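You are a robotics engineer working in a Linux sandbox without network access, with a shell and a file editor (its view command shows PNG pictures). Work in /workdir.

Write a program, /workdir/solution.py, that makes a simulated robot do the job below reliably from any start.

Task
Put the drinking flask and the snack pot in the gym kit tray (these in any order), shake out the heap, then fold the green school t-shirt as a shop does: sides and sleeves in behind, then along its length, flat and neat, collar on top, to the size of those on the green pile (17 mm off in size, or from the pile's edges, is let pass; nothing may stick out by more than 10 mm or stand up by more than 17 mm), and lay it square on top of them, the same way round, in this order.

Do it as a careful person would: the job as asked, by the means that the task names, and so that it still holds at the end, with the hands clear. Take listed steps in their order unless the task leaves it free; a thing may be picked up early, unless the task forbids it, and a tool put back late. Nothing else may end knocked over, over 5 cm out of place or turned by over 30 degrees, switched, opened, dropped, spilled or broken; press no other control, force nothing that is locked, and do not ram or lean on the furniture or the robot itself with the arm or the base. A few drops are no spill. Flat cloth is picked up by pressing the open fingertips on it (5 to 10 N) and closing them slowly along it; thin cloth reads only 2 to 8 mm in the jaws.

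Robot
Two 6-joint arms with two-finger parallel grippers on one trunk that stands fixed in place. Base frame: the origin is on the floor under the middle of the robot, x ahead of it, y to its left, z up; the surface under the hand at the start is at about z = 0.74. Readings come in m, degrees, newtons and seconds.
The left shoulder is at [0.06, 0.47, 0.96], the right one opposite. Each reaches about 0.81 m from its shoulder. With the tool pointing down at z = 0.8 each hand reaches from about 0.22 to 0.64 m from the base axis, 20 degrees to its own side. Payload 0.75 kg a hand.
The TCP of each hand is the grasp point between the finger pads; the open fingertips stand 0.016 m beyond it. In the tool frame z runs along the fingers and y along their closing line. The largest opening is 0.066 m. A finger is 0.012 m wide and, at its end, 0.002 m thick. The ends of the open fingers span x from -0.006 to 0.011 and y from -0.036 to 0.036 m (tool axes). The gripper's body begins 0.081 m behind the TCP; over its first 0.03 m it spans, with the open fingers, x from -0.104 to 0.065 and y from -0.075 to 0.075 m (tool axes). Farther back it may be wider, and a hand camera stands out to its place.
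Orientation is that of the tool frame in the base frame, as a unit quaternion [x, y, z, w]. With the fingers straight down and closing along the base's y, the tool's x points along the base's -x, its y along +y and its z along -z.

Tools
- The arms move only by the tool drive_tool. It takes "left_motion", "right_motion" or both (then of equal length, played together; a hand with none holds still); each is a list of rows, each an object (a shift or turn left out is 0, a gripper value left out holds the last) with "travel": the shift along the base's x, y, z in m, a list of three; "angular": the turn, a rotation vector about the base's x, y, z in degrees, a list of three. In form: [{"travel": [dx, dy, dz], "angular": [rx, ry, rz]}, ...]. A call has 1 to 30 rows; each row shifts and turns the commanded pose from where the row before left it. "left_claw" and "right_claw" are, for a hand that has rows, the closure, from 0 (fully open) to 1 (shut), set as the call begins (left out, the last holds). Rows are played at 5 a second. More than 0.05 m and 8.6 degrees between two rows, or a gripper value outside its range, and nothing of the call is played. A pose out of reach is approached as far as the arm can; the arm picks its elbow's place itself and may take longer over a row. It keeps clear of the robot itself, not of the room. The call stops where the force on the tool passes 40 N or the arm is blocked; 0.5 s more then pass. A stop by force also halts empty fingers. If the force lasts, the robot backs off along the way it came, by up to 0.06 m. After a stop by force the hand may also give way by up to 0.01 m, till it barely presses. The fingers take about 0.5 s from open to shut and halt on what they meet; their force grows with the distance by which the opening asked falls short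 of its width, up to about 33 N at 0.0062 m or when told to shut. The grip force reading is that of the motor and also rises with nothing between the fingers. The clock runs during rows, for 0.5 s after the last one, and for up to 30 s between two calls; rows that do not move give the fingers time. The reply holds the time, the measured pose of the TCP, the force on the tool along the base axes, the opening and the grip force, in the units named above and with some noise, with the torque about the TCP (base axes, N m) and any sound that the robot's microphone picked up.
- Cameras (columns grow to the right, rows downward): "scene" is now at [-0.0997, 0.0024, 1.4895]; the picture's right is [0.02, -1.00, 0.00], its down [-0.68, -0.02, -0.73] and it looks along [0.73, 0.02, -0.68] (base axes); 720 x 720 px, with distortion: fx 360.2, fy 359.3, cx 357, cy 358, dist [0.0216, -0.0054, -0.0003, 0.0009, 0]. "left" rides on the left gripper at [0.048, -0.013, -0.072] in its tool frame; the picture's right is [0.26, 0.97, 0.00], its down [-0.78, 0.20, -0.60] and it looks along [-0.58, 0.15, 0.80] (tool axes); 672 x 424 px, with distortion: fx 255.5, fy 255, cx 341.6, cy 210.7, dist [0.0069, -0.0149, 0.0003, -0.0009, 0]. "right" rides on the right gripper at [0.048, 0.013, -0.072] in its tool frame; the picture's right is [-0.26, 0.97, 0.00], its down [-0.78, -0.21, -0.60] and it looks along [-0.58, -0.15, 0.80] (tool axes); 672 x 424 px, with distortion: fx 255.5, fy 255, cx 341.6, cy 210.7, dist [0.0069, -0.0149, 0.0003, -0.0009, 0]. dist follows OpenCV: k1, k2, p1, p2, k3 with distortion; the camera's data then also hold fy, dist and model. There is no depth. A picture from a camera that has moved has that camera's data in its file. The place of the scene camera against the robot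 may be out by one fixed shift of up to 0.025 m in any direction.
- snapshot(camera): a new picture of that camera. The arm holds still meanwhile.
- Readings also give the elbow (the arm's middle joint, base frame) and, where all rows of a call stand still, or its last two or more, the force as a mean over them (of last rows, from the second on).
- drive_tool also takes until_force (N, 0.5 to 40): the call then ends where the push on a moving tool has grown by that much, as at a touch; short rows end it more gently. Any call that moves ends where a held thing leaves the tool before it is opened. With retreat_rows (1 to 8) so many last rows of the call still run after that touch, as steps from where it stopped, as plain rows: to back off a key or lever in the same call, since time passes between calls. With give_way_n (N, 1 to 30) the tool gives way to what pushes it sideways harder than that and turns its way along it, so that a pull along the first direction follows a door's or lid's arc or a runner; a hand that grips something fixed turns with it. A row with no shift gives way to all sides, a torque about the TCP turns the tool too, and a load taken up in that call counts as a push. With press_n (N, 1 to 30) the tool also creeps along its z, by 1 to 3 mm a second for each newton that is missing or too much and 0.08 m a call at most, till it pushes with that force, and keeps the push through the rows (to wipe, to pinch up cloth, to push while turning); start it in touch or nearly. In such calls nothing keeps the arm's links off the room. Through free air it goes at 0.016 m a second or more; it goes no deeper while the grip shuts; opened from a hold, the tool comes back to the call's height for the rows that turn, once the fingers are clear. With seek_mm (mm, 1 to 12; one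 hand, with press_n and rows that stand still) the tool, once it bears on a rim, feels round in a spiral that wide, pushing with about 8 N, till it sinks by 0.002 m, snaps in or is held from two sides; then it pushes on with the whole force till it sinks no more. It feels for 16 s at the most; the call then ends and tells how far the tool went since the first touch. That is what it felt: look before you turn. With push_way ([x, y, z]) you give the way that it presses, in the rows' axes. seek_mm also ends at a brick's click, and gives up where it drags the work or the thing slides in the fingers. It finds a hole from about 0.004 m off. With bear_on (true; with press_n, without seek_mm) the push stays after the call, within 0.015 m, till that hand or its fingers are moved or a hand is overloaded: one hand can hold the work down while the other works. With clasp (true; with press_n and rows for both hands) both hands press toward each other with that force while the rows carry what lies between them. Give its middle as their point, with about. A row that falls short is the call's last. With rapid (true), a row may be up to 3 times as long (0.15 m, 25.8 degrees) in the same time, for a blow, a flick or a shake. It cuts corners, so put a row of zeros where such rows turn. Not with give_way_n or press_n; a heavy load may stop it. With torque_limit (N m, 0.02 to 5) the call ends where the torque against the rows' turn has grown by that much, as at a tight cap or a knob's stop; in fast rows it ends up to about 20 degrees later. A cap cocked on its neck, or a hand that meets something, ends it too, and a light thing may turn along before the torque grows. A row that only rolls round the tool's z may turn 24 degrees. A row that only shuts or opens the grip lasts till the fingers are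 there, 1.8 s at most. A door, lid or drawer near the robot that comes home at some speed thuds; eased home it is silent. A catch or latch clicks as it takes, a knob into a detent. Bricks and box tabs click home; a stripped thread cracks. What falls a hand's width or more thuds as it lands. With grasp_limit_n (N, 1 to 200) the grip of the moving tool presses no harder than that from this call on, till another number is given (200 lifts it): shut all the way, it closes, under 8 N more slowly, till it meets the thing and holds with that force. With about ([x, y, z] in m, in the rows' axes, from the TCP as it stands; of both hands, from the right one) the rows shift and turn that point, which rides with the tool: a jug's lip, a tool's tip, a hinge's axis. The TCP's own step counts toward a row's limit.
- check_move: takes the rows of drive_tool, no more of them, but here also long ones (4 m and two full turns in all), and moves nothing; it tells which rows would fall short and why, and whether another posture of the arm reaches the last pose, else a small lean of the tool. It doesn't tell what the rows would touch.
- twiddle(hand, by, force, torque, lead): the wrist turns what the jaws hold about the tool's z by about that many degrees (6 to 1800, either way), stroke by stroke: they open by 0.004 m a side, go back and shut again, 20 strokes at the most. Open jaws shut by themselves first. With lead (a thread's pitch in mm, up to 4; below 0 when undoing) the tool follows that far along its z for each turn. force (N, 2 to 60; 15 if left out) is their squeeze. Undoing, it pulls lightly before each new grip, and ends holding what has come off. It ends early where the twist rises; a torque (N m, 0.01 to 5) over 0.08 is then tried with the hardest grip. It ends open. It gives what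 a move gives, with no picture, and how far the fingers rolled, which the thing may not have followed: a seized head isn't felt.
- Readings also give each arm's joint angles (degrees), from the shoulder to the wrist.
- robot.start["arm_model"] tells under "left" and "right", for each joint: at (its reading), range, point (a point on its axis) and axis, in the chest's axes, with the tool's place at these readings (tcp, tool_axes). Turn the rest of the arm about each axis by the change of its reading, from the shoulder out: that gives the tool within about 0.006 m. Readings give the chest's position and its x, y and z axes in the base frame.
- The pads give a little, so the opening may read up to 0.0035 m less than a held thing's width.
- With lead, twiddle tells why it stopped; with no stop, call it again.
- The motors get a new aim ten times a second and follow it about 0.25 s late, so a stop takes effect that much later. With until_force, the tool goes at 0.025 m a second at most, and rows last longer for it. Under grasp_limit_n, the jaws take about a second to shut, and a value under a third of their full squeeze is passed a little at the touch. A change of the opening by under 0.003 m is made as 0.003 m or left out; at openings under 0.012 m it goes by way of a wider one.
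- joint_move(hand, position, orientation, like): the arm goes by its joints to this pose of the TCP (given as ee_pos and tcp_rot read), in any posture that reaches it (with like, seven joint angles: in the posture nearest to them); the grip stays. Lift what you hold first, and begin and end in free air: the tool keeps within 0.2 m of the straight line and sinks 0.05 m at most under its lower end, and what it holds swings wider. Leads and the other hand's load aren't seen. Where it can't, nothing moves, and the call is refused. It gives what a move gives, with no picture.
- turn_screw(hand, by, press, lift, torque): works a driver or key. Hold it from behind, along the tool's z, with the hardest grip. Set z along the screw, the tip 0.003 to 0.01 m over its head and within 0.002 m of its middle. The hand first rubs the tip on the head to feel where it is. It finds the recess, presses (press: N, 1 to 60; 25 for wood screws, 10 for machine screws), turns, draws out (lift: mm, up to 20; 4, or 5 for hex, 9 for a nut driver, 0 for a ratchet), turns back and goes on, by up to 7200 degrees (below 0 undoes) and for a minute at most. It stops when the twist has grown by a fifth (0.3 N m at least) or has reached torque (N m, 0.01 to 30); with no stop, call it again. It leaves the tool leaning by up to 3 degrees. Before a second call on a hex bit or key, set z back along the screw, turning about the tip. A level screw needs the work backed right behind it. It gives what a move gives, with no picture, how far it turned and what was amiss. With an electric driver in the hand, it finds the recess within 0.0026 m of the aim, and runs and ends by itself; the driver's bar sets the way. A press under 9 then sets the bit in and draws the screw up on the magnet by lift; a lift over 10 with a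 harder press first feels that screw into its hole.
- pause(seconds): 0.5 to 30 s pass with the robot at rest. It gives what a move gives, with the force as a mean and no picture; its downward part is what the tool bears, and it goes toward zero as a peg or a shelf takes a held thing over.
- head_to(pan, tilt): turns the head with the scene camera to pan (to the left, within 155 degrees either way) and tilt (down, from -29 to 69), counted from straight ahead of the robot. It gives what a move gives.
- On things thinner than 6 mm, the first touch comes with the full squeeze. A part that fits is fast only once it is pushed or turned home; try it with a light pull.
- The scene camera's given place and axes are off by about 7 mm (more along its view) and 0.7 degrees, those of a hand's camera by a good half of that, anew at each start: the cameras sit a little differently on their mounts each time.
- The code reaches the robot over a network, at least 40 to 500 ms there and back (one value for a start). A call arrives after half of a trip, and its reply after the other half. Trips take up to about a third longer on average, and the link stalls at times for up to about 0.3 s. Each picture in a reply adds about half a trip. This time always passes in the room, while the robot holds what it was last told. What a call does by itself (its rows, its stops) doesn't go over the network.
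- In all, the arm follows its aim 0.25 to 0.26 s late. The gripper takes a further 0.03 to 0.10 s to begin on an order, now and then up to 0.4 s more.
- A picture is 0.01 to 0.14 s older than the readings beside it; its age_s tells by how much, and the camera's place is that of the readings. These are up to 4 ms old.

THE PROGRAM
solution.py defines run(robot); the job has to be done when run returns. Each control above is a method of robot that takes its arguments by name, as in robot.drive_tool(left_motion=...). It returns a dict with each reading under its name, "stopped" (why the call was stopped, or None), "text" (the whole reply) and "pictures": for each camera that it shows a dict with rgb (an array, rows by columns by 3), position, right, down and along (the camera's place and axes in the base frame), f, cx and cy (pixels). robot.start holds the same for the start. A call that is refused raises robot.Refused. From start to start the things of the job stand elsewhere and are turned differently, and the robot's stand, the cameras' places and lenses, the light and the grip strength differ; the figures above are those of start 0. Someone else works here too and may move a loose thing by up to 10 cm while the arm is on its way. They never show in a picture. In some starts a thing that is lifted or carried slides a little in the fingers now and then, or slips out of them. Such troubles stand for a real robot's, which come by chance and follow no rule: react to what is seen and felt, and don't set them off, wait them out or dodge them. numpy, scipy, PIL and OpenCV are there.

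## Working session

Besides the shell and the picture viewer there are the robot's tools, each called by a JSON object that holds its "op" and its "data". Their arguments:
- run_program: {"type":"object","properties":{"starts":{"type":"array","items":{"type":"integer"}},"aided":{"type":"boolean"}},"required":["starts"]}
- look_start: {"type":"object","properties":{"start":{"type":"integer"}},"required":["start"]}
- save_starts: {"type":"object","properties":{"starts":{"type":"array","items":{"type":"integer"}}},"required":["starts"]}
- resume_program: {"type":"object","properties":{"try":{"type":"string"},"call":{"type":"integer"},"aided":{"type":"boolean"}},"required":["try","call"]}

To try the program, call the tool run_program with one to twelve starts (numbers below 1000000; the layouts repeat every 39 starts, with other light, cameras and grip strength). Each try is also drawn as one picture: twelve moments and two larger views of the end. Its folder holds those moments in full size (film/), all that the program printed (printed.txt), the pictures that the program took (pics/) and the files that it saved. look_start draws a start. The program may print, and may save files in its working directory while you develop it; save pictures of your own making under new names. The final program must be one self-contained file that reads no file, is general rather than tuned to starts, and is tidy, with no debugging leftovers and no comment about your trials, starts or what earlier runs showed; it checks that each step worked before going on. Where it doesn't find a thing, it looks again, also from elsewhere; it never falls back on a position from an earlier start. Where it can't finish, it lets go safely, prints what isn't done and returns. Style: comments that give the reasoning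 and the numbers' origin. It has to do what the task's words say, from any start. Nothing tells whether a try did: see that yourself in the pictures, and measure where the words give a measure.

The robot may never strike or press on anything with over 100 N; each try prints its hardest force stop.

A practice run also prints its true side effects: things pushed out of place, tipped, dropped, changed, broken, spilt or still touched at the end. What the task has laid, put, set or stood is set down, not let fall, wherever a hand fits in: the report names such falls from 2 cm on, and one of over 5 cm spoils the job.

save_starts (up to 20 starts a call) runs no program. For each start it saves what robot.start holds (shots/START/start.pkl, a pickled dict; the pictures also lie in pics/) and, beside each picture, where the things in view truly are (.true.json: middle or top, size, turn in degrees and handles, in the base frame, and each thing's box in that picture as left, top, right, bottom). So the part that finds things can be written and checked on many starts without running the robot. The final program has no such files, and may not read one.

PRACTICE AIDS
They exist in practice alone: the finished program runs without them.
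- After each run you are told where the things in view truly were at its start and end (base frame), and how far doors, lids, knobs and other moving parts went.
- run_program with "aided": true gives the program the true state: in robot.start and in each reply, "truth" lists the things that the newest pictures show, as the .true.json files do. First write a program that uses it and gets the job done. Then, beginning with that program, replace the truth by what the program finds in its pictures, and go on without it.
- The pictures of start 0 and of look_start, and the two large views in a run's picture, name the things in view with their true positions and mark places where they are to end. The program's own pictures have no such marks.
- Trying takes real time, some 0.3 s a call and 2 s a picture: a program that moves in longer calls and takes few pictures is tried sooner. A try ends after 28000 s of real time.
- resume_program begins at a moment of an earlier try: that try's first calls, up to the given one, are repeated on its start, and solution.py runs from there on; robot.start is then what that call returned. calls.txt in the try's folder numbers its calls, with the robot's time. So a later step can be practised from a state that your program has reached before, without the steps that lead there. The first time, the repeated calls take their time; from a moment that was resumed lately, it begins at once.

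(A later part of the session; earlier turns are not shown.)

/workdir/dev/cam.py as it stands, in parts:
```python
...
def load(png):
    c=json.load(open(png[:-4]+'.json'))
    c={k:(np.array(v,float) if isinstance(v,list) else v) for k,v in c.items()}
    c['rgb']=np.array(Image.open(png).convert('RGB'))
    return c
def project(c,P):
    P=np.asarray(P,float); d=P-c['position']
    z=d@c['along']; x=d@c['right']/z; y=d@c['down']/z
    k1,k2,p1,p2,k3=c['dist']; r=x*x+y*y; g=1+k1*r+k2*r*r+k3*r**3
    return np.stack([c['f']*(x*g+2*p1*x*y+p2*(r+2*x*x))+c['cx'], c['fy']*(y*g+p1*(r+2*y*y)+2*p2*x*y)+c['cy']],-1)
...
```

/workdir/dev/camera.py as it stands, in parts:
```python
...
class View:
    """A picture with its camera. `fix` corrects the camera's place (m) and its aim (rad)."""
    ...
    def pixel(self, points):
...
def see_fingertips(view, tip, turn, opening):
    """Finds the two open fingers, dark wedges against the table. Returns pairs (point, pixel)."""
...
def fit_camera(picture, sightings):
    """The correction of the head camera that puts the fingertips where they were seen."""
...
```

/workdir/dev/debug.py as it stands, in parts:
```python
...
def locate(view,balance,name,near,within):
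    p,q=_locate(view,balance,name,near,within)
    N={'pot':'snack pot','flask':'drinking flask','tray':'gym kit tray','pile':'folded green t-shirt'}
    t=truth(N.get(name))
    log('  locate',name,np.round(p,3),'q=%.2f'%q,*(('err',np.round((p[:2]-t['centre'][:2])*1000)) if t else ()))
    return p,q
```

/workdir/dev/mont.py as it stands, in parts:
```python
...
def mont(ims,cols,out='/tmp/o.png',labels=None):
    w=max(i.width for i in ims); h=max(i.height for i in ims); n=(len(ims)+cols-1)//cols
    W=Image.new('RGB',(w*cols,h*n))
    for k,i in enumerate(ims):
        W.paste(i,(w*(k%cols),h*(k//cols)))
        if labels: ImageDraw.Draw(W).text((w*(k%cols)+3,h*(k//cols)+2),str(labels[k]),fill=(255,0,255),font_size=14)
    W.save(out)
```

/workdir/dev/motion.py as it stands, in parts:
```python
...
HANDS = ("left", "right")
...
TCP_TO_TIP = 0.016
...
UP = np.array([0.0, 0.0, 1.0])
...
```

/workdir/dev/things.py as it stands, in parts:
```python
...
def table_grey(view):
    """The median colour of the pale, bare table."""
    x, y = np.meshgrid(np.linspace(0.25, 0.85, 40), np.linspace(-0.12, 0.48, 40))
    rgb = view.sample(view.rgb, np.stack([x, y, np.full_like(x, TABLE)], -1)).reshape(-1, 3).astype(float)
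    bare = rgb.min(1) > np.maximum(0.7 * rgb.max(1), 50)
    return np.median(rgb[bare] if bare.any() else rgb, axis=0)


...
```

{"op": "run_program", "data": {"starts": [12,13,14,15,17,18,19,20,21,22,33,35], "aided": true}}

```text
start 12: the program crashed; ended at 57 s after 45 calls; force stops 0; side effects: none; picture: runs/007_start12/film.png
truly, at the start (base frame, m): drinking flask middle [0.653, -0.214, 0.797], turned -89.0 degrees; gym tray top [0.614, -0.342, 0.75], turned -89.0 degrees; snack pot middle [0.565, -0.216, 0.762], turned -89.0 degrees; green school t-shirt middle [0.457, 0.141, 0.772], its own corners (two of the hem, then the upper outer ends) [[0.536, 0.145, 0.741], [0.464, 0.137, 0.741], [0.408, 0.239, 0.741], [0.512, 0.064, 0.741]], the middle of its top edge [0.373, 0.163, 0.745], 21% lying open; folded green t-shirt middle [0.375, -0.3, 0.777], turned -87.0 degrees; folded green t-shirt middle [0.386, -0.295, 0.756], turned -90.0 degrees; pile board middle [0.475, -0.293, 0.743], turned -89.0 degrees
truly, at the end (base frame, m): drinking flask middle [0.597, -0.366, 0.772], turned 96.0 degrees; gym tray top [0.613, -0.332, 0.75], turned -84.0 degrees; snack pot middle [0.571, -0.31, 0.766], turned -83.0 degrees; green school t-shirt middle [0.457, 0.141, 0.772], its own corners (two of the hem, then the upper outer ends) [[0.536, 0.145, 0.741], [0.464, 0.137, 0.741], [0.408, 0.239, 0.741], [0.512, 0.064, 0.741]], the middle of its top edge [0.373, 0.163, 0.745], 21% lying open; folded green t-shirt middle [0.375, -0.3, 0.777], turned -87.0 degrees; folded green t-shirt middle [0.386, -0.295, 0.756], turned -90.0 degrees; pile board middle [0.475, -0.293, 0.743], turned -89.0 degrees
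Traceback (most recent call last):
  File "solution.py", line 602, in run
    for n in ('pot','flask'): stow(b,n)
                              ~~~~^^^^^
  File "solution.py", line 494, in stow
    pose, tray = bench.find(name, view), bench.find("tray", view)
                 ~~~~~~~~~~^^^^^^^^^^^^
  File "solution.py", line 466, in find
    raise Trouble(f"the {name} is not to be seen")
<run_path>.Trouble: the flask is not to be seen

start 13: the program ran to its end; ended at 86 s after 66 calls; force stops 0; side effects: none; picture: runs/007_start13/film.png
truly, at the start (base frame, m): drinking flask middle [0.649, -0.222, 0.797], turned -88.0 degrees; gym tray top [0.612, -0.351, 0.75], turned -88.0 degrees; snack pot middle [0.561, -0.226, 0.762], turned -88.0 degrees; green school t-shirt middle [0.457, 0.141, 0.772], its own corners (two of the hem, then the upper outer ends) [[0.536, 0.145, 0.741], [0.464, 0.137, 0.741], [0.408, 0.239, 0.741], [0.512, 0.064, 0.741]], the middle of its top edge [0.373, 0.163, 0.745], 21% lying open; folded green t-shirt middle [0.372, -0.314, 0.777], turned -86.0 degrees; folded green t-shirt middle [0.384, -0.307, 0.756], turned -89.0 degrees; pile board middle [0.472, -0.305, 0.743], turned -88.0 degrees; gym kit tray middle [0.612, -0.351, 0.761], turned -88.0 degrees
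truly, at the end (base frame, m): drinking flask middle [0.64, -0.381, 0.785], turned -96.0 degrees; gym tray top [0.592, -0.363, 0.75], turned -71.0 degrees; snack pot middle [0.548, -0.362, 0.766], turned -71.0 degrees; green school t-shirt middle [0.457, 0.141, 0.772], its own corners (two of the hem, then the upper outer ends) [[0.536, 0.145, 0.741], [0.464, 0.137, 0.741], [0.408, 0.239, 0.741], [0.512, 0.064, 0.741]], the middle of its top edge [0.373, 0.163, 0.745], 21% lying open; folded green t-shirt middle [0.372, -0.314, 0.777], turned -86.0 degrees; folded green t-shirt middle [0.384, -0.307, 0.756], turned -89.0 degrees; pile board middle [0.472, -0.305, 0.743], turned -88.0 degrees; gym kit tray middle [0.592, -0.363, 0.761], turned -71.0 degrees
clock 85.9

start 14: the program crashed; ended at 37 s after 22 calls; force stops 0; side effects: gym snack is still touched; picture: runs/007_start14/film.png
truly, at the start (base frame, m): drinking flask middle [0.65, -0.221, 0.797], turned -88.0 degrees; gym tray top [0.613, -0.349, 0.75], turned -88.0 degrees; snack pot middle [0.562, -0.224, 0.762], turned -88.0 degrees; green school t-shirt middle [0.46, 0.137, 0.774], its own corners (two of the hem, then the upper outer ends) [[0.453, 0.093, 0.741], [0.433, 0.143, 0.742], [0.451, 0.253, 0.741], [0.518, 0.097, 0.741]], the middle of its top edge [0.461, 0.167, 0.796], 18% lying open; folded green t-shirt middle [0.373, -0.311, 0.777], turned -87.0 degrees; folded green t-shirt middle [0.385, -0.305, 0.756], turned -89.0 degrees; pile board middle [0.473, -0.302, 0.743], turned -88.0 degrees
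truly, at the end (base frame, m): drinking flask middle [0.65, -0.221, 0.797], turned -88.0 degrees; gym tray top [0.633, -0.352, 0.75], turned -87.0 degrees; snack pot middle [0.332, -0.42, 0.975], turned -89.0 degrees; green school t-shirt middle [0.46, 0.137, 0.774], its own corners (two of the hem, then the upper outer ends) [[0.453, 0.093, 0.741], [0.433, 0.143, 0.742], [0.451, 0.253, 0.741], [0.518, 0.097, 0.741]], the middle of its top edge [0.461, 0.167, 0.796], 18% lying open; folded green t-shirt middle [0.373, -0.311, 0.777], turned -87.0 degrees; folded green t-shirt middle [0.385, -0.305, 0.756], turned -89.0 degrees; pile board middle [0.473, -0.302, 0.743], turned -88.0 degrees; gym kit tray middle [0.633, -0.352, 0.761], turned -87.0 degrees
Traceback (most recent call last):
  File "solution.py", line 602, in run
    for n in ('pot','flask'): stow(b,n)
                              ~~~~^^^^^
  File "solution.py", line 498, in stow
    set_down(bench, hand, name)
    ~~~~~~~~^^^^^^^^^^^^^^^^^^^
  File "solution.py", line 543, in set_down
    if bench.move({hand: [(np.r_[bench.aim[hand][0][:2], high], None), (np.r_[spot, high], turn)]}, speed=0.12):
       ~~~~~~~~~~^^^^^^^^^^^^^^^^^^^^^^^^^^^^^^^^^^^^^^^^^^^^^^^^^^^^^^^^^^^^^^^^^^^^^^^^^^^^^^^^^^^^^^^^^^^^^^
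  File "solution.py", line 573, in _lmove
    stop=_move(s,paths,*a,**k); r=s.reply
  File "solution.py", line 168, in move
    poses, wish = self.plan(paths, speed, rows, options.get("rapid", False))
                  ~~~~~~~~~^^^^^^^^^^^^^^^^^^^^^^^^^^^^^^^^^^^^^^^^^^^^^^^^^
  File "solution.py", line 141, in plan
    steps = {hand: self.leg(hand, poses[hand][-1][0], wish[hand], *ends[hand], count)
                   ~~~~~~~~^^^^^^^^^^^^^^^^^^^^^^^^^^^^^^^^^^^^^^^^^^^^^^^^^^^^^^^^^^
  File "solution.py", line 161, in leg
    raise Trouble(f"the {hand} hand cannot reach {np.round(point, 3)}")
<run_path>.Trouble: the right hand cannot reach [ 0.33 -0.42  0.81]

start 15: the program crashed; ended at 65 s after 45 calls; force stops 0; side effects: none; picture: runs/007_start15/film.png
truly, at the start (base frame, m): drinking flask middle [0.649, -0.215, 0.797], turned -90.0 degrees; gym tray top [0.608, -0.343, 0.75], turned -90.0 degrees; snack pot middle [0.561, -0.216, 0.762], turned -90.0 degrees; green school t-shirt middle [0.46, 0.137, 0.774], its own corners (two of the hem, then the upper outer ends) [[0.453, 0.093, 0.741], [0.433, 0.143, 0.742], [0.451, 0.253, 0.741], [0.518, 0.097, 0.741]], the middle of its top edge [0.461, 0.167, 0.796], 18% lying open; folded green t-shirt middle [0.37, -0.297, 0.777], turned -88.0 degrees; folded green t-shirt middle [0.38, -0.293, 0.756], turned -91.0 degrees; pile board middle [0.47, -0.292, 0.743], turned -90.0 degrees; gym kit tray middle [0.608, -0.343, 0.761], turned -90.0 degrees
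truly, at the end (base frame, m): drinking flask middle [0.59, -0.357, 0.772], turned 105.0 degrees; gym tray top [0.608, -0.343, 0.75], turned -90.0 degrees; snack pot middle [0.583, -0.306, 0.766], turned -88.0 degrees; green school t-shirt middle [0.46, 0.137, 0.774], its own corners (two of the hem, then the upper outer ends) [[0.453, 0.093, 0.741], [0.433, 0.143, 0.742], [0.451, 0.253, 0.741], [0.518, 0.097, 0.741]], the middle of its top edge [0.461, 0.167, 0.796], 18% lying open; folded green t-shirt middle [0.37, -0.297, 0.777], turned -88.0 degrees; folded green t-shirt middle [0.38, -0.293, 0.756], turned -91.0 degrees; pile board middle [0.47, -0.292, 0.743], turned -90.0 degrees
Traceback (most recent call last):
  File "solution.py", line 602, in run
    for n in ('pot','flask'): stow(b,n)
                              ~~~~^^^^^
  File "solution.py", line 494, in stow
    pose, tray = bench.find(name, view), bench.find("tray", view)
                 ~~~~~~~~~~^^^^^^^^^^^^
  File "solution.py", line 466, in find
    raise Trouble(f"the {name} is not to be seen")
<run_path>.Trouble: the flask is not to be seen

start 17: the program crashed; ended at 63 s after 47 calls; force stops 0; side effects: none; picture: runs/007_start17/film.png
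truly, at the start (base frame, m): drinking flask middle [0.659, -0.239, 0.797], turned -88.0 degrees; gym tray top [0.622, -0.367, 0.75], turned -88.0 degrees; snack pot middle [0.571, -0.242, 0.762], turned -88.0 degrees; green school t-shirt middle [0.46, 0.137, 0.774], its own corners (two of the hem, then the upper outer ends) [[0.453, 0.093, 0.741], [0.433, 0.143, 0.742], [0.451, 0.253, 0.741], [0.518, 0.097, 0.741]], the middle of its top edge [0.461, 0.167, 0.796], 18% lying open; folded green t-shirt middle [0.383, -0.329, 0.777], turned -87.0 degrees; folded green t-shirt middle [0.395, -0.323, 0.756], turned -89.0 degrees; pile board middle [0.483, -0.321, 0.743], turned -88.0 degrees; gym kit tray middle [0.622, -0.367, 0.761], turned -88.0 degrees; striped face towel middle [0.816, -0.339, 0.764], its own corners [[0.881, -0.231, 0.743], [0.812, -0.385, 0.742], [0.855, -0.449, 0.743], [0.73, -0.205, 0.746]], 28% lying open
truly, at the end (base frame, m): drinking flask middle [0.618, -0.392, 0.772], turned -71.0 degrees; gym tray top [0.624, -0.376, 0.75], turned -90.0 degrees; snack pot middle [0.585, -0.338, 0.766], turned -89.0 degrees; green school t-shirt middle [0.46, 0.137, 0.774], its own corners (two of the hem, then the upper outer ends) [[0.453, 0.093, 0.741], [0.433, 0.143, 0.742], [0.451, 0.253, 0.741], [0.518, 0.097, 0.741]], the middle of its top edge [0.461, 0.167, 0.796], 18% lying open; folded green t-shirt middle [0.383, -0.329, 0.777], turned -86.0 degrees; folded green t-shirt middle [0.395, -0.323, 0.756], turned -89.0 degrees; pile board middle [0.483, -0.321, 0.743], turned -88.0 degrees
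Traceback (most recent call last):
  File "solution.py", line 602, in run
    for n in ('pot','flask'): stow(b,n)
                              ~~~~^^^^^
  File "solution.py", line 494, in stow
    pose, tray = bench.find(name, view), bench.find("tray", view)
                 ~~~~~~~~~~^^^^^^^^^^^^
  File "solution.py", line 466, in find
    raise Trouble(f"the {name} is not to be seen")
<run_path>.Trouble: the flask is not to be seen

start 18: the program crashed; ended at 79 s after 56 calls; force stops 0; side effects: none; picture: runs/007_start18/film.png
truly, at the start (base frame, m): drinking flask middle [0.667, -0.233, 0.797], turned -91.0 degrees; gym tray top [0.622, -0.36, 0.75], turned -91.0 degrees; snack pot middle [0.579, -0.232, 0.762], turned -91.0 degrees; green school t-shirt middle [0.46, 0.137, 0.774], its own corners (two of the hem, then the upper outer ends) [[0.453, 0.093, 0.741], [0.433, 0.143, 0.742], [0.451, 0.253, 0.741], [0.518, 0.097, 0.741]], the middle of its top edge [0.461, 0.167, 0.796], 18% lying open; folded green t-shirt middle [0.385, -0.307, 0.777], turned -90.0 degrees; folded green t-shirt middle [0.395, -0.305, 0.756], turned -93.0 degrees; pile board middle [0.485, -0.305, 0.743], turned -91.0 degrees; gym kit tray middle [0.622, -0.36, 0.761], turned -91.0 degrees
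truly, at the end (base frame, m): drinking flask middle [0.667, -0.233, 0.797], turned -91.0 degrees; gym tray top [0.622, -0.36, 0.75], turned -91.0 degrees; snack pot middle [0.579, -0.232, 0.762], turned -91.0 degrees; green school t-shirt middle [0.46, 0.137, 0.774], its own corners (two of the hem, then the upper outer ends) [[0.453, 0.093, 0.741], [0.433, 0.143, 0.742], [0.451, 0.253, 0.741], [0.518, 0.097, 0.741]], the middle of its top edge [0.461, 0.167, 0.796], 18% lying open; gym kit tray middle [0.622, -0.36, 0.761], turned -91.0 degrees; striped face towel middle [0.816, -0.339, 0.764], its own corners [[0.881, -0.231, 0.743], [0.812, -0.385, 0.742], [0.855, -0.449, 0.743], [0.73, -0.205, 0.746]], 28% lying open; pile board middle [0.485, -0.305, 0.743], turned -91.0 degrees; folded green t-shirt middle [0.385, -0.307, 0.777], turned -90.0 degrees; folded green t-shirt middle [0.395, -0.305, 0.756], turned -93.0 degrees
Traceback (most recent call last):
  File "solution.py", line 602, in run
    for n in ('pot','flask'): stow(b,n)
                              ~~~~^^^^^
  File "solution.py", line 500, in stow
    raise Trouble(f"the {name} is not in the tray")
<run_path>.Trouble: the pot is not in the tray

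start 19: the program crashed; ended at 23 s after 15 calls; force stops 0; side effects: gym snack is still touched; picture: runs/007_start19/film.png
truly, at the start (base frame, m): drinking flask middle [0.649, -0.21, 0.797], turned -86.0 degrees; gym tray top [0.616, -0.34, 0.75], turned -86.0 degrees; snack pot middle [0.561, -0.216, 0.762], turned -86.0 degrees; green school t-shirt middle [0.463, 0.159, 0.772], its own corners (two of the hem, then the upper outer ends) [[0.384, 0.155, 0.741], [0.456, 0.163, 0.741], [0.512, 0.061, 0.741], [0.408, 0.236, 0.741]], the middle of its top edge [0.547, 0.137, 0.745], 20% lying open; folded green t-shirt middle [0.375, -0.309, 0.777], turned -85.0 degrees; folded green t-shirt middle [0.387, -0.301, 0.756], turned -87.0 degrees; pile board middle [0.475, -0.297, 0.743], turned -86.0 degrees
truly, at the end (base frame, m): drinking flask middle [0.649, -0.21, 0.797], turned -86.0 degrees; gym tray top [0.616, -0.339, 0.75], turned -86.0 degrees; snack pot middle [0.347, -0.412, 0.974], turned -89.0 degrees; green school t-shirt middle [0.463, 0.159, 0.772], its own corners (two of the hem, then the upper outer ends) [[0.384, 0.155, 0.741], [0.456, 0.163, 0.741], [0.512, 0.061, 0.741], [0.408, 0.236, 0.741]], the middle of its top edge [0.547, 0.137, 0.745], 20% lying open; folded green t-shirt middle [0.375, -0.309, 0.777], turned -85.0 degrees; folded green t-shirt middle [0.387, -0.301, 0.756], turned -87.0 degrees; pile board middle [0.475, -0.297, 0.743], turned -86.0 degrees; gym kit tray middle [0.616, -0.339, 0.761], turned -86.0 degrees
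Traceback (most recent call last):
  File "solution.py", line 602, in run
    for n in ('pot','flask'): stow(b,n)
                              ~~~~^^^^^
  File "solution.py", line 498, in stow
    set_down(bench, hand, name)
    ~~~~~~~~^^^^^^^^^^^^^^^^^^^
  File "solution.py", line 543, in set_down
    if bench.move({hand: [(np.r_[bench.aim[hand][0][:2], high], None), (np.r_[spot, high], turn)]}, speed=0.12):
       ~~~~~~~~~~^^^^^^^^^^^^^^^^^^^^^^^^^^^^^^^^^^^^^^^^^^^^^^^^^^^^^^^^^^^^^^^^^^^^^^^^^^^^^^^^^^^^^^^^^^^^^^
  File "solution.py", line 573, in _lmove
    stop=_move(s,paths,*a,**k); r=s.reply
  File "solution.py", line 168, in move
    poses, wish = self.plan(paths, speed, rows, options.get("rapid", False))
                  ~~~~~~~~~^^^^^^^^^^^^^^^^^^^^^^^^^^^^^^^^^^^^^^^^^^^^^^^^^
  File "solution.py", line 141, in plan
    steps = {hand: self.leg(hand, poses[hand][-1][0], wish[hand], *ends[hand], count)
                   ~~~~~~~~^^^^^^^^^^^^^^^^^^^^^^^^^^^^^^^^^^^^^^^^^^^^^^^^^^^^^^^^^^
  File "solution.py", line 161, in leg
    raise Trouble(f"the {hand} hand cannot reach {np.round(point, 3)}")
<run_path>.Trouble: the right hand cannot reach [ 0.33  -0.42   0.816]

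start 20: the program crashed; ended at 55 s after 45 calls; force stops 0; side effects: none; picture: runs/007_start20/film.png
truly, at the start (base frame, m): drinking flask middle [0.656, -0.238, 0.797], turned -90.0 degrees; gym tray top [0.614, -0.365, 0.75], turned -90.0 degrees; snack pot middle [0.568, -0.237, 0.762], turned -90.0 degrees; green school t-shirt middle [0.463, 0.159, 0.772], its own corners (two of the hem, then the upper outer ends) [[0.384, 0.155, 0.741], [0.456, 0.163, 0.741], [0.512, 0.061, 0.741], [0.408, 0.236, 0.741]], the middle of its top edge [0.547, 0.137, 0.745], 20% lying open; folded green t-shirt middle [0.376, -0.316, 0.777], turned -89.0 degrees; folded green t-shirt middle [0.386, -0.313, 0.756], turned -92.0 degrees; pile board middle [0.476, -0.312, 0.743], turned -90.0 degrees; gym kit tray middle [0.614, -0.365, 0.761], turned -90.0 degrees
truly, at the end (base frame, m): drinking flask middle [0.588, -0.385, 0.782], turned 71.0 degrees; gym tray top [0.613, -0.365, 0.75], turned -90.0 degrees; snack pot middle [0.581, -0.338, 0.766], turned -76.0 degrees; green school t-shirt middle [0.463, 0.159, 0.772], its own corners (two of the hem, then the upper outer ends) [[0.384, 0.155, 0.741], [0.456, 0.163, 0.741], [0.512, 0.061, 0.741], [0.408, 0.236, 0.741]], the middle of its top edge [0.547, 0.137, 0.745], 20% lying open; folded green t-shirt middle [0.376, -0.316, 0.777], turned -89.0 degrees; folded green t-shirt middle [0.386, -0.313, 0.756], turned -92.0 degrees; pile board middle [0.476, -0.312, 0.743], turned -90.0 degrees
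Traceback (most recent call last):
  File "solution.py", line 602, in run
    for n in ('pot','flask'): stow(b,n)
                              ~~~~^^^^^
  File "solution.py", line 494, in stow
    pose, tray = bench.find(name, view), bench.find("tray", view)
                 ~~~~~~~~~~^^^^^^^^^^^^
  File "solution.py", line 466, in find
    raise Trouble(f"the {name} is not to be seen")
<run_path>.Trouble: the flask is not to be seen

start 21: the program ran to its end; ended at 52 s after 42 calls; force stops 0; side effects: none; picture: runs/007_start21/film.png
truly, at the start (base frame, m): drinking flask middle [0.654, -0.232, 0.797], turned -87.0 degrees; gym tray top [0.618, -0.361, 0.75], turned -87.0 degrees; snack pot middle [0.566, -0.236, 0.762], turned -87.0 degrees; green school t-shirt middle [0.457, 0.141, 0.772], its own corners (two of the hem, then the upper outer ends) [[0.536, 0.145, 0.741], [0.464, 0.137, 0.741], [0.408, 0.239, 0.741], [0.512, 0.064, 0.741]], the middle of its top edge [0.373, 0.163, 0.745], 21% lying open; folded green t-shirt middle [0.378, -0.325, 0.777], turned -86.0 degrees; folded green t-shirt middle [0.391, -0.319, 0.756], turned -89.0 degrees; pile board middle [0.478, -0.316, 0.743], turned -87.0 degrees; gym kit tray middle [0.618, -0.361, 0.761], turned -87.0 degrees
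truly, at the end (base frame, m): drinking flask middle [0.659, -0.398, 0.801], turned -94.0 degrees; gym tray top [0.612, -0.367, 0.75], turned -80.0 degrees; snack pot middle [0.607, -0.348, 0.766], turned -68.0 degrees; green school t-shirt middle [0.457, 0.141, 0.772], its own corners (two of the hem, then the upper outer ends) [[0.536, 0.145, 0.741], [0.464, 0.137, 0.741], [0.408, 0.239, 0.741], [0.512, 0.064, 0.741]], the middle of its top edge [0.373, 0.163, 0.745], 21% lying open; folded green t-shirt middle [0.378, -0.325, 0.777], turned -86.0 degrees; folded green t-shirt middle [0.391, -0.319, 0.756], turned -89.0 degrees; pile board middle [0.478, -0.316, 0.743], turned -87.0 degrees; gym kit tray middle [0.612, -0.367, 0.761], turned -80.0 degrees
clock 52.1

start 22: the program crashed; ended at 81 s after 50 calls; force stops 0; side effects: none; picture: runs/007_start22/film.png
truly, at the start (base frame, m): drinking flask middle [0.654, -0.249, 0.797], turned -96.0 degrees; gym tray top [0.599, -0.371, 0.75], turned -96.0 degrees; snack pot middle [0.567, -0.24, 0.762], turned -96.0 degrees; green school t-shirt middle [0.46, 0.137, 0.774], its own corners (two of the hem, then the upper outer ends) [[0.453, 0.093, 0.741], [0.433, 0.143, 0.742], [0.451, 0.253, 0.741], [0.518, 0.097, 0.741]], the middle of its top edge [0.461, 0.167, 0.796], 18% lying open; folded green t-shirt middle [0.367, -0.299, 0.777], turned -95.0 degrees; folded green t-shirt middle [0.377, -0.3, 0.756], turned -97.0 degrees; pile board middle [0.467, -0.305, 0.743], turned -96.0 degrees; gym kit tray middle [0.599, -0.371, 0.761], turned -96.0 degrees
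truly, at the end (base frame, m): drinking flask middle [0.655, -0.249, 0.797], turned -96.0 degrees; gym tray top [0.602, -0.375, 0.75], turned -95.0 degrees; snack pot middle [0.569, -0.24, 0.762], turned -94.0 degrees; green school t-shirt middle [0.46, 0.137, 0.774], its own corners (two of the hem, then the upper outer ends) [[0.453, 0.093, 0.741], [0.433, 0.143, 0.742], [0.451, 0.253, 0.741], [0.518, 0.097, 0.741]], the middle of its top edge [0.461, 0.167, 0.796], 18% lying open; pile board middle [0.468, -0.305, 0.743], turned -96.0 degrees; gym kit tray middle [0.602, -0.375, 0.761], turned -95.0 degrees; folded green t-shirt middle [0.368, -0.299, 0.777], turned -95.0 degrees; folded green t-shirt middle [0.378, -0.3, 0.756], turned -97.0 degrees; striped face towel middle [0.816, -0.339, 0.764], its own corners [[0.881, -0.231, 0.743], [0.812, -0.385, 0.742], [0.855, -0.449, 0.743], [0.73, -0.205, 0.746]], 28% lying open
Traceback (most recent call last):
  File "solution.py", line 602, in run
    for n in ('pot','flask'): stow(b,n)
                              ~~~~^^^^^
  File "solution.py", line 500, in stow
    raise Trouble(f"the {name} is not in the tray")
<run_path>.Trouble: the pot is not in the tray

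start 33: the program crashed; ended at 142 s after 94 calls; force stops 0; side effects: gym flask was dropped, not set down; drinking flask was let fall 7 cm into its place; picture: runs/007_start33/film.png
truly, at the start (base frame, m): drinking flask middle [0.663, -0.223, 0.797], turned -90.0 degrees; gym tray top [0.62, -0.349, 0.75], turned -90.0 degrees; snack pot middle [0.575, -0.222, 0.762], turned -90.0 degrees; green school t-shirt middle [0.463, 0.159, 0.772], its own corners (two of the hem, then the upper outer ends) [[0.384, 0.155, 0.741], [0.456, 0.163, 0.741], [0.512, 0.061, 0.741], [0.408, 0.236, 0.741]], the middle of its top edge [0.547, 0.137, 0.745], 20% lying open; folded green t-shirt middle [0.382, -0.3, 0.777], turned -89.0 degrees; folded green t-shirt middle [0.392, -0.297, 0.756], turned -92.0 degrees; pile board middle [0.483, -0.296, 0.743], turned -90.0 degrees; gym kit tray middle [0.62, -0.349, 0.761], turned -90.0 degrees
truly, at the end (base frame, m): drinking flask middle [0.612, -0.389, 0.772], turned -87.0 degrees; gym tray top [0.623, -0.351, 0.75], turned -90.0 degrees; snack pot middle [0.593, -0.342, 0.766], turned -90.0 degrees; green school t-shirt middle [0.463, 0.159, 0.772], its own corners (two of the hem, then the upper outer ends) [[0.384, 0.155, 0.741], [0.456, 0.163, 0.741], [0.512, 0.061, 0.741], [0.408, 0.236, 0.741]], the middle of its top edge [0.547, 0.137, 0.745], 20% lying open; folded green t-shirt middle [0.383, -0.301, 0.777], turned -89.0 degrees; folded green t-shirt middle [0.393, -0.297, 0.756], turned -92.0 degrees; pile board middle [0.483, -0.296, 0.743], turned -90.0 degrees
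Traceback (most recent call last):
  File "solution.py", line 602, in run
    for n in ('pot','flask'): stow(b,n)
                              ~~~~^^^^^
  File "solution.py", line 494, in stow
    pose, tray = bench.find(name, view), bench.find("tray", view)
                 ~~~~~~~~~~^^^^^^^^^^^^
  File "solution.py", line 466, in find
    raise Trouble(f"the {name} is not to be seen")
<run_path>.Trouble: the flask is not to be seen

start 35: the program crashed; ended at 20 s after 12 calls; force stops 0; side effects: none; picture: runs/007_start35/film.png
truly, at the start (base frame, m): drinking flask middle [0.65, -0.21, 0.797], turned -85.0 degrees; gym tray top [0.618, -0.34, 0.75], turned -85.0 degrees; snack pot middle [0.562, -0.217, 0.762], turned -85.0 degrees; green school t-shirt middle [0.46, 0.163, 0.774], its own corners (two of the hem, then the upper outer ends) [[0.467, 0.207, 0.741], [0.487, 0.157, 0.742], [0.469, 0.048, 0.741], [0.402, 0.203, 0.741]], the middle of its top edge [0.459, 0.133, 0.796], 18% lying open; folded green t-shirt middle [0.377, -0.312, 0.777], turned -84.0 degrees; folded green t-shirt middle [0.389, -0.304, 0.756], turned -87.0 degrees; pile board middle [0.477, -0.299, 0.743], turned -85.0 degrees; gym kit tray middle [0.618, -0.34, 0.761], turned -85.0 degrees
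truly, at the end (base frame, m): drinking flask middle [0.65, -0.21, 0.797], turned -85.0 degrees; gym tray top [0.618, -0.34, 0.75], turned -85.0 degrees; snack pot middle [0.562, -0.217, 0.762], turned -85.0 degrees; green school t-shirt middle [0.46, 0.163, 0.774], its own corners (two of the hem, then the upper outer ends) [[0.467, 0.207, 0.741], [0.487, 0.157, 0.742], [0.469, 0.048, 0.741], [0.402, 0.203, 0.741]], the middle of its top edge [0.459, 0.133, 0.796], 18% lying open; folded green t-shirt middle [0.377, -0.312, 0.777], turned -84.0 degrees; folded green t-shirt middle [0.389, -0.304, 0.756], turned -87.0 degrees; pile board middle [0.477, -0.299, 0.743], turned -85.0 degrees
Traceback (most recent call last):
  File "solution.py", line 602, in run
    for n in ('pot','flask'): stow(b,n)
                              ~~~~^^^^^
  File "solution.py", line 494, in stow
    pose, tray = bench.find(name, view), bench.find("tray", view)
                 ~~~~~~~~~~^^^^^^^^^^^^
  File "solution.py", line 466, in find
    raise Trouble(f"the {name} is not to be seen")
<run_path>.Trouble: the pot is not to be seen
```

```bash
cd /workdir; for s in 15 18; do echo == $s; grep -v "pic " runs/007_start$s/log.txt | cut -c1-150 | head -52 | tail -n +4; done
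```

```text
== 15
[  26| 13.3] park         L [0.334 0.399 0.965] e=[ 4 -1  5] l=1 F=[ 8 -2  1] w=66.0 R [ 0.331 -0.419  0.961] e=[1 1 1] l=1 F=[6 1 1] w=66.0
  locate pot [ 0.566 -0.222  2.924] q=0.79 err [ 5. -6.]
  locate tray [ 0.617 -0.35   2.357] q=0.77 err [ 9. -7.]
[  34| 17.1] take         R [ 0.551 -0.227  0.807] e=[ 0 -4  3] l=22 F=[2 0 4] w=66.0
  locate pot [ 0.565 -0.222  0.974] q=0.67 err [ 4. -6.]
[  40| 19.3] take         R [ 0.564 -0.221  0.75 ] e=[-8 -4 -3] l=21 F=[-7 -4  4] w=66.0
[  44| 21.0] take         R [ 0.566 -0.221  0.75 ] e=[-6 -3 -3] l=22 F=[-4 -1  3] w=47.4
[  47| 22.1] set_down     R [ 0.562 -0.224  0.781] e=[ -4  -3 -15] l=21 F=[10  5 -7] w=47.4
  locate tray [ 0.617 -0.349  3.477] q=0.39 err [ 9. -6.]
[  56| 24.9] set_down     R [ 0.589 -0.35   0.798] e=[ -7  -5 -13] l=21 F=[13  3 -5] w=47.4
  locate tray [ 0.615 -0.351  0.464] q=0.51 err [ 7. -8.]
[  63| 27.1] set_down     R [ 0.597 -0.344  0.754] e=[-6 -4  3] l=22 F=[-8 -3  8] w=47.4
[  67| 29.1] set_down     R [ 0.598 -0.343  0.754] e=[-5 -4  3] l=22 F=[ 3  1 -1] w=62.3
[  69| 30.4] set_down     R [ 0.567 -0.348  0.812] e=[ -3  -3 -12] l=21 F=[ 9  2 -5] w=62.3
[  72| 31.6] stow         R [ 0.566 -0.348  0.884] e=[ -4  -3 -16] l=20 F=[ 0  0 -6] w=66.0
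  locate pot [ 0.61  -0.348  3.66 ] q=0.37 err [ 15. -10.]
  locate tray [ 0.615 -0.35   1.078] q=0.75 err [ 7. -7.]
  locate flask [ 0.658 -0.221  1.814] q=0.61 err [ 9. -6.]
  locate tray [ 0.615 -0.35   1.107] q=0.75 err [ 7. -7.]
[  81| 34.8] take         R [ 0.627 -0.232  0.874] e=[-3  0  0] l=21 F=[-5 -2  2] w=66.0
  locate flask [ 0.658 -0.22   1.85 ] q=0.61 err [ 9. -5.]
[  86| 37.4] take         R [ 0.658 -0.22   0.779] e=[-8 -2 -5] l=21 F=[-14  -5   4] w=66.0
[  88| 39.1] take         R [ 0.66  -0.219  0.779] e=[-6 -1 -4] l=21 F=[-4 -1  2] w=42.2
[  90| 40.2] set_down     R [ 0.654 -0.222  0.804] e=[ -6  -3 -22] l=20 F=[18  7 -5] w=42.2
  locate tray [ 0.616 -0.35   1.104] q=0.68 err [ 8. -7.]
[  96| 43.2] set_down     R [ 0.65  -0.376  0.828] e=[ -8  -3 -19] l=20 F=[17  2 -4] w=42.2
  locate tray [ 0.616 -0.349  1.961] q=0.65 err [ 8. -6.]
[ 101| 45.5] set_down     R [ 0.662 -0.373  0.783] e=[-4 -4  3] l=22 F=[-12  -2   9] w=42.2
[ 104| 47.5] set_down     R [ 0.662 -0.373  0.784] e=[-4 -4  3] l=22 F=[-4  0  0] w=55.2
[ 105| 48.9] set_down     R [ 0.633 -0.385  0.839] e=[ -3   0 -14] l=21 F=[13  2 -3] w=55.2
[ 107| 50.1] stow         R [ 0.63  -0.386  0.88 ] e=[ -6  -1 -20] l=20 F=[ 1  1 -5] w=66.0
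  locate flask [ 0.694 -0.396 11.627] q=0.36 err [ 39. -22.]
  locate tray [ 0.616 -0.349  2.071] q=0.58 err [ 8. -6.]
[ 110| 52.4] take         R [ 0.661 -0.401  0.874] e=[-3 -2  0] l=21 F=[-3  0  4] w=66.0
  locate flask [ 0.694 -0.396 11.641] q=0.37 err [ 39. -22.]
[ 115| 54.9] take         R [ 0.696 -0.394  0.78 ] e=[-7 -1 -3] l=21 F=[-14  -2   3] w=66.0
[ 116| 56.3] take         R [ 0.697 -0.395  0.779] e=[-6 -1 -4] l=21 F=[-8 -1  2] w=0.0
[ 117| 57.7] stow         R [ 0.696 -0.394  0.878] e=[ -7  -1 -22] l=20 F=[ 3  1 -5] w=65.7
  locate flask [ 0.618 -0.379 16.967] q=0.17 err [ 28. -22.]
[ 122| 61.2] find         L [0.33  0.398 0.97 ] e=[ 0 -2 10] l=1 F=[ 1 -1  5] w=66.0 R [ 0.331 -0.422  0.962] e=[ 1 -2  2] l=22 F=[4 1 0] w=65.7
  locate flask [ 0.618 -0.379 -1.671] q=0.18 err [ 28. -22.]
[ 125| 63.2] find         L [0.332 0.398 1.039] e=[ 2 -2 -1] l=1 F=[ 1  0 -5] w=66.0 R [ 0.328 -0.42   1.037] e=[-2  0 -3] l=21 F=[ 0  0 -5] w=65.7
  locate flask [ 0.619 -0.379  3.293] q=0.18 err [ 29. -22.]
[ 128| 65.2] find         L [0.33  0.399 1.124] e=[ 0 -1  4] l=1 F=[-6  3 -6] w=66.0 R [ 0.329 -0.42   1.119] e=[-1  0 -1] l=22 F=[-4  0 -6] w=65.7
== 18
[  24| 12.1] park         L [0.334 0.399 0.965] e=[ 4 -1  5] l=1 F=[ 9 -2 -1] w=66.0 R [ 0.331 -0.419  0.962] e=[1 1 2] l=0 F=[8 2 0] w=66.0
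  locate pot [ 0.574 -0.226 -0.927] q=0.86 err [-5.  6.]
  locate tray [ 0.617 -0.354 -0.515] q=0.75 err [-5.  6.]
[  32| 15.4] take         R [ 0.558 -0.228  0.809] e=[-2 -2  5] l=22 F=[2 2 4] w=66.0
  locate pot [ 0.667 -0.466  0.043] q=0.40 err [  88. -234.]
[  39| 18.3] take         R [ 0.65  -0.469  0.809] e=[-3 -3  5] l=22 F=[3 0 5] w=66.0
  locate pot [ 0.574 -0.226 -0.867] q=0.86 err [-5.  6.]
[  45| 21.1] take         R [ 0.559 -0.228  0.809] e=[-1 -2  5] l=22 F=[2 1 4] w=66.0
  locate pot [ 0.666 -0.466 -0.276] q=0.38 err [  87. -234.]
[  51| 23.9] take         R [ 0.65  -0.469  0.807] e=[-2 -3  3] l=22 F=[2 0 3] w=66.0
  locate pot [ 0.574 -0.226 -0.888] q=0.86 err [-5.  6.]
[  56| 25.3] stow         R [ 0.647 -0.468  0.88 ] e=[ -5  -2 -20] l=20 F=[ 1 -1 -6] w=66.0
  locate pot [ 0.574 -0.226 -0.897] q=0.86 err [-5.  6.]
  locate tray [ 0.617 -0.354 -0.671] q=0.73 err [-5.  6.]
[  61| 28.2] take         R [ 0.557 -0.226  0.807] e=[-3  0  3] l=22 F=[2 2 3] w=66.0
  locate pot [ 0.669 -0.473 88.427] q=0.44 err [  90. -241.]
[  69| 32.2] take         R [ 0.659 -0.489  0.803] e=[-5 -2 -1] l=24 F=[-16   3   2] w=66.0
  locate pot [ 0.574 -0.226 -1.142] q=0.86 err [-5.  6.]
[  76| 36.3] take         R [ 0.558 -0.227  0.81 ] e=[-2  0  6] l=22 F=[2 2 4] w=66.0
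  locate pot [ 0.668 -0.466 -0.358] q=0.40 err [  89. -234.]
[  82| 39.1] take         R [ 0.652 -0.467  0.808] e=[-2 -1  4] l=22 F=[3 0 3] w=66.0
  locate pot [ 0.574 -0.226 -1.202] q=0.87 err [-5.  6.]
[  85| 40.5] stow         R [ 0.649 -0.466  0.88 ] e=[ -5  -1 -20] l=20 F=[ 0  0 -6] w=66.0
  locate pot [ 0.574 -0.226 -1.158] q=0.87 err [-5.  6.]
  locate tray [ 0.617 -0.354 -0.571] q=0.74 err [-5.  6.]
[  90| 43.4] take         R [ 0.558 -0.226  0.809] e=[-2  0  5] l=22 F=[2 2 4] w=66.0
  locate pot [ 0.667 -0.466 -0.789] q=0.39 err [  88. -234.]
[  95| 46.2] take         R [ 0.65  -0.469  0.808] e=[-3 -3  4] l=22 F=[2 0 4] w=66.0
  locate pot [ 0.574 -0.226 -0.933] q=0.86 err [-5.  6.]
[  99| 49.0] take         R [ 0.558 -0.228  0.81 ] e=[-2 -1  6] l=22 F=[2 1 3] w=66.0
  locate pot [ 0.669 -0.466  0.277] q=0.43 err [  90. -234.]
[ 103| 51.8] take         R [ 0.652 -0.469  0.808] e=[-3 -3  4] l=22 F=[ 3 -1  4] w=66.0
  locate pot [ 0.574 -0.226 -1.172] q=0.87 err [-5.  6.]
[ 106| 53.2] stow         R [ 0.65  -0.468  0.879] e=[ -6  -2 -21] l=20 F=[ 1  0 -6] w=66.0
  locate pot [ 0.574 -0.226 -1.303] q=0.87 err [-5.  6.]
  locate tray [ 0.617 -0.354 -0.663] q=0.73 err [-5.  6.]
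[ 110| 56.1] take         R [ 0.558 -0.226  0.808] e=[-2  0  4] l=22 F=[2 1 4] w=66.0
  locate pot [ 0.666 -0.466 -1.212] q=0.38 err [  87. -234.]
[ 114| 58.9] take         R [ 0.651 -0.469  0.808] e=[-1 -3  4] l=22 F=[ 3 -1  3] w=66.0
  locate pot [ 0.574 -0.226 -0.933] q=0.86 err [-5.  6.]
[ 117| 61.7] take         R [ 0.558 -0.228  0.809] e=[-3 -2  5] l=22 F=[2 1 5] w=66.0
  locate pot [ 0.667 -0.466 -0.443] q=0.38 err [  88. -234.]
[ 121| 64.5] take         R [ 0.65  -0.467  0.81 ] e=[-3 -1  6] l=22 F=[3 1 3] w=66.0
  locate pot [ 0.574 -0.226 -1.108] q=0.86 err [-5.  6.]
[ 124| 65.9] stow         R [ 0.646 -0.466  0.88 ] e=[ -7   0 -20] l=20 F=[ 1  0 -7] w=66.0
  locate pot [ 0.574 -0.226 -0.899] q=0.86 err [-5.  6.]
  locate tray [ 0.617 -0.354 -0.635] q=0.73 err [-5.  6.]
[ 127| 68.8] take         R [ 0.558 -0.23   0.808] e=[-2 -4  4] l=22 F=[2 0 5] w=66.0
  locate pot [ 0.667 -0.466 -0.326] q=0.39 err [  88. -234.]
```

```bash
cd /workdir; cat > /tmp/z.py <<'E'
import sys,pickle,json,glob; sys.path.insert(0,'dev')
import cam; from mont import *
import numpy as np
ims=[];L=[]
for s,ks in ((18,(2,3)),(15,(3,4,5,6,7,8,9,10))):
    P=pickle.load(open(f'runs/007_start{s}/pics.pkl','rb'))
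    for k in ks:
        c=cam.load(f'runs/007_start{s}/pics/'+P[k]['file']); u=cam.project(c,[.6,-.3,.78]).astype(int)
        ims.append(Image.fromarray(c['rgb'][u[1]-80:u[1]+50,u[0]-70:u[0]+90]).resize((352,286),Image.BICUBIC)); L.append(f'{s}:{k}')
mont(ims,5,labels=L)
E
python3 /tmp/z.py; grep -h "fix" runs/007_start*/log.txt; grep -h -m1 "locate pot" runs/007_start*/log.txt; grep -h -i "left the\|slip\|stop" runs/007_start*/log.txt | cut -c1-330
```

```text
fix [16.4 17.1 -2.5 -0.7 13.6  1.4]
fix [ -7.8  -8.  -11.7   2.7  -4.7  -5.2]
fix [  5.3 -13.8   2.9  -1.3   8.1   2.6]
fix [16.2  1.3 -4.7 -6.3 21.4 14.2]
fix [-30.5  24.2  -9.8  -0.8  -9.7 -10.9]
fix [-12.6  -3.6 -17.    1.7 -13.4  -5.4]
fix [ -1.9 -20.8 -15.3  24.1  11.8  -3.7]
fix [ 8.6 -9.2 16.3  1.3 14.1  1.6]
fix [-14.6  -9.9   6.7  -7.7  -2.6   1.2]
fix [  -5.6 -109.1   11.4   90.    22.5   11. ]
fix [29.  -4.9  7.6  5.6 10.3 -0.1]
fix [ -0.6   5.9 -10.7  -3.9  -0.2  10.7]
  locate pot [ 0.563 -0.216  2.595] q=0.83 err [-2. -0.]
  locate pot [ 0.559 -0.224  2.85 ] q=0.73 err [-2.  2.]
  locate pot [ 0.561 -0.228  4.511] q=0.59 err [-1. -4.]
  locate pot [ 0.566 -0.222  2.924] q=0.79 err [ 5. -6.]
  locate pot [ 0.57  -0.239  2.283] q=0.85 err [-1.  3.]
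  locate pot [ 0.574 -0.226 -0.927] q=0.86 err [-5.  6.]
  locate pot [ 0.539 -0.211  3.776] q=0.76 err [-22.   5.]
  locate pot [ 0.568 -0.245  1.016] q=0.69 err [ 0. -8.]
  locate pot [ 0.568 -0.24   4.336] q=0.85 err [ 2. -4.]
  locate pot [ 0.531 -0.259 -3.538] q=0.76 err [-36. -19.]
  locate pot [ 0.576 -0.228  0.11 ] q=0.78 err [ 1. -6.]
  locate pot [ 0.61  -0.473  1.73 ] q=0.23 err [  48. -256.]
[ 243|132.6] set_down     R [ 0.666 -0.38   0.824] e=[0 0 0] l=20 F=[-4 -1 -1] w=0.0 stopped in row 3 (right hand): the held thing left the tool; the commanded pose is now the measured one
```

View /tmp/o.png

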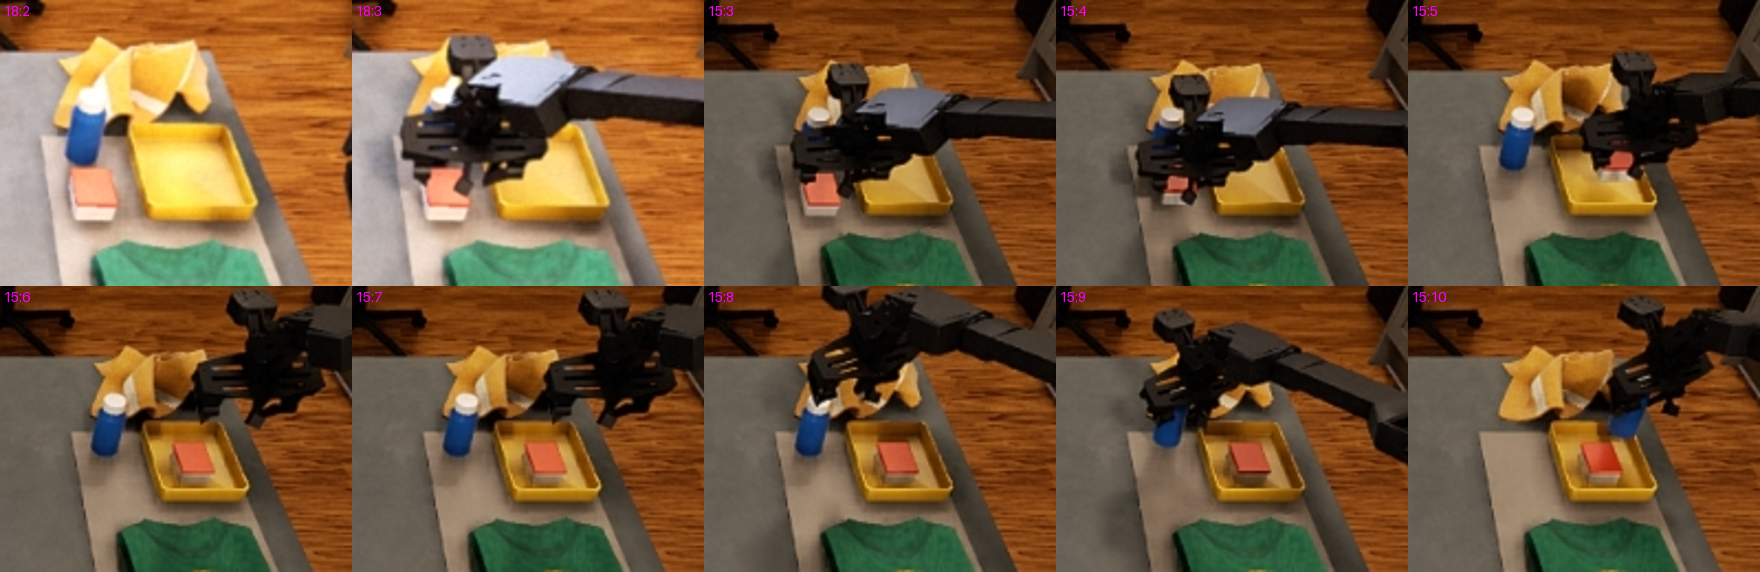

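```bash
cd /workdir; cat > dev/t_cal.py <<'E'
import sys,pickle,json,glob; sys.path.insert(0,'dev')
import cam; from mont import *
exec(''.join(open(f'dev/{f}.py').read() for f in ('motion','camera','things')))
np.set_printoptions(precision=1,suppress=True,linewidth=220)
ims=[];L=[]
for s in (12,13,14,15,17,18,19,20,21,22,33,35):
    P=pickle.load(open(f'runs/007_start{s}/pics.pkl','rb')); S=[]
    for p in P[:2]:
        c=cam.load(f'runs/007_start{s}/pics/'+p['file']); V=View(c); r=p['reply']
        for h in HANDS:
            R=Rotation.from_quat(r[h+'_tcp_rot']); tip=np.array(r[h+'_ee_pos'])+R.apply(UP)*TCP_TO_TIP
            f=see_fingertips(V,tip,R,r[h+'_width']); S+=f
            u=V.pixel(tip).astype(int); K=2; im=cv2.resize(V.rgb[u[1]-45:u[1]+30,u[0]-50:u[0]+50],None,fx=K,fy=K,interpolation=cv2.INTER_CUBIC)
            for _,q in f: cv2.circle(im,tuple(((q-u+[50,45])*K+.5).astype(int)),2,(255,0,255),-1)
            ims.append(Image.fromarray(im)); L.append(s)
    fix,m=fit_camera(c,S); V=View(c,fix); g=table_grey(V)
    T=json.load(open(f'shots/{s}/pics/000_scene.true.json'))['things']; t=[x for x in T if x['name']=='snack pot'][0]
    V=View(cam.load(f'runs/007_start{s}/pics/'+P[2]['file']),fix); p,q=locate(V,g,'pot',[.55,-.25],.15)
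    print(s,fix*1000,m,(p[:2]-t['centre'][:2])*1000,round(q,2))
mont(ims,8,labels=L)
E
python3 dev/t_cal.py
```

```text
12 [16.4 17.1 -2.5 -0.7 13.6  1.4] [1.5 1.2 0.6 1.1 0.5 1.8 0.8 0.7] [-1.6 -0. ] 0.83
13 [ -7.8  -8.  -11.7   2.7  -4.7  -5.2] [1.2 2.2 1.1 0.7 0.6 0.5 0.7 1.1] [-2.4  2.1] 0.73
14 [  5.3 -13.8   2.9  -1.3   8.1   2.6] [1.4 0.9 1.4 1.2 0.5 1.  1.7 1.1] [-0.7 -3.9] 0.59
15 [16.2  1.3 -4.7 -6.3 21.4 14.2] [0.5 0.6 0.4 0.7 0.2 0.6 0.7 0.2] [ 4.6 -6.2] 0.79
17 [-30.5  24.2  -9.8  -0.8  -9.7 -10.9] [1.2 0.9 0.3 1.1 0.7 2.  0.8 1. ] [-1.4  2.6] 0.85
18 [-12.6  -3.6 -17.    1.7 -13.4  -5.4] [0.3 0.9 1.  1.  0.4 0.5 0.3 1.1] [-5.   5.6] 0.86
19 [ -1.9 -20.8 -15.3  24.1  11.8  -3.7] [0.6 0.5 1.2 0.4 0.4 3. ] [-22.    5.5] 0.76
20 [ 8.6 -9.2 16.3  1.3 14.1  1.6] [1.7 1.2 1.8 0.7 0.5 1.4 0.5 0.5] [ 0.2 -7.8] 0.69
21 [-14.6  -9.9   6.7  -7.7  -2.6   1.2] [0.8 0.9 0.6 1.  0.5 0.5 0.5 0.3] [ 2.2 -4.1] 0.85
22 [  -5.6 -109.1   11.4   90.    22.5   11. ] [2.7 4.7 3.5 2.5 1.8 2.  1.9 1.3] [-36.  -19.2] 0.76
33 [29.  -4.9  7.6  5.6 10.3 -0.1] [0.7 0.3 1.  0.7 0.3 0.7 1.2 0.7] [ 0.9 -6.2] 0.78
35 [ -0.6   5.9 -10.7  -3.9  -0.2  10.7] [0.5 0.4 1.  1.8 0.4 1.9 1.4 0.2] [-0.1 -4. ] 0.79
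```

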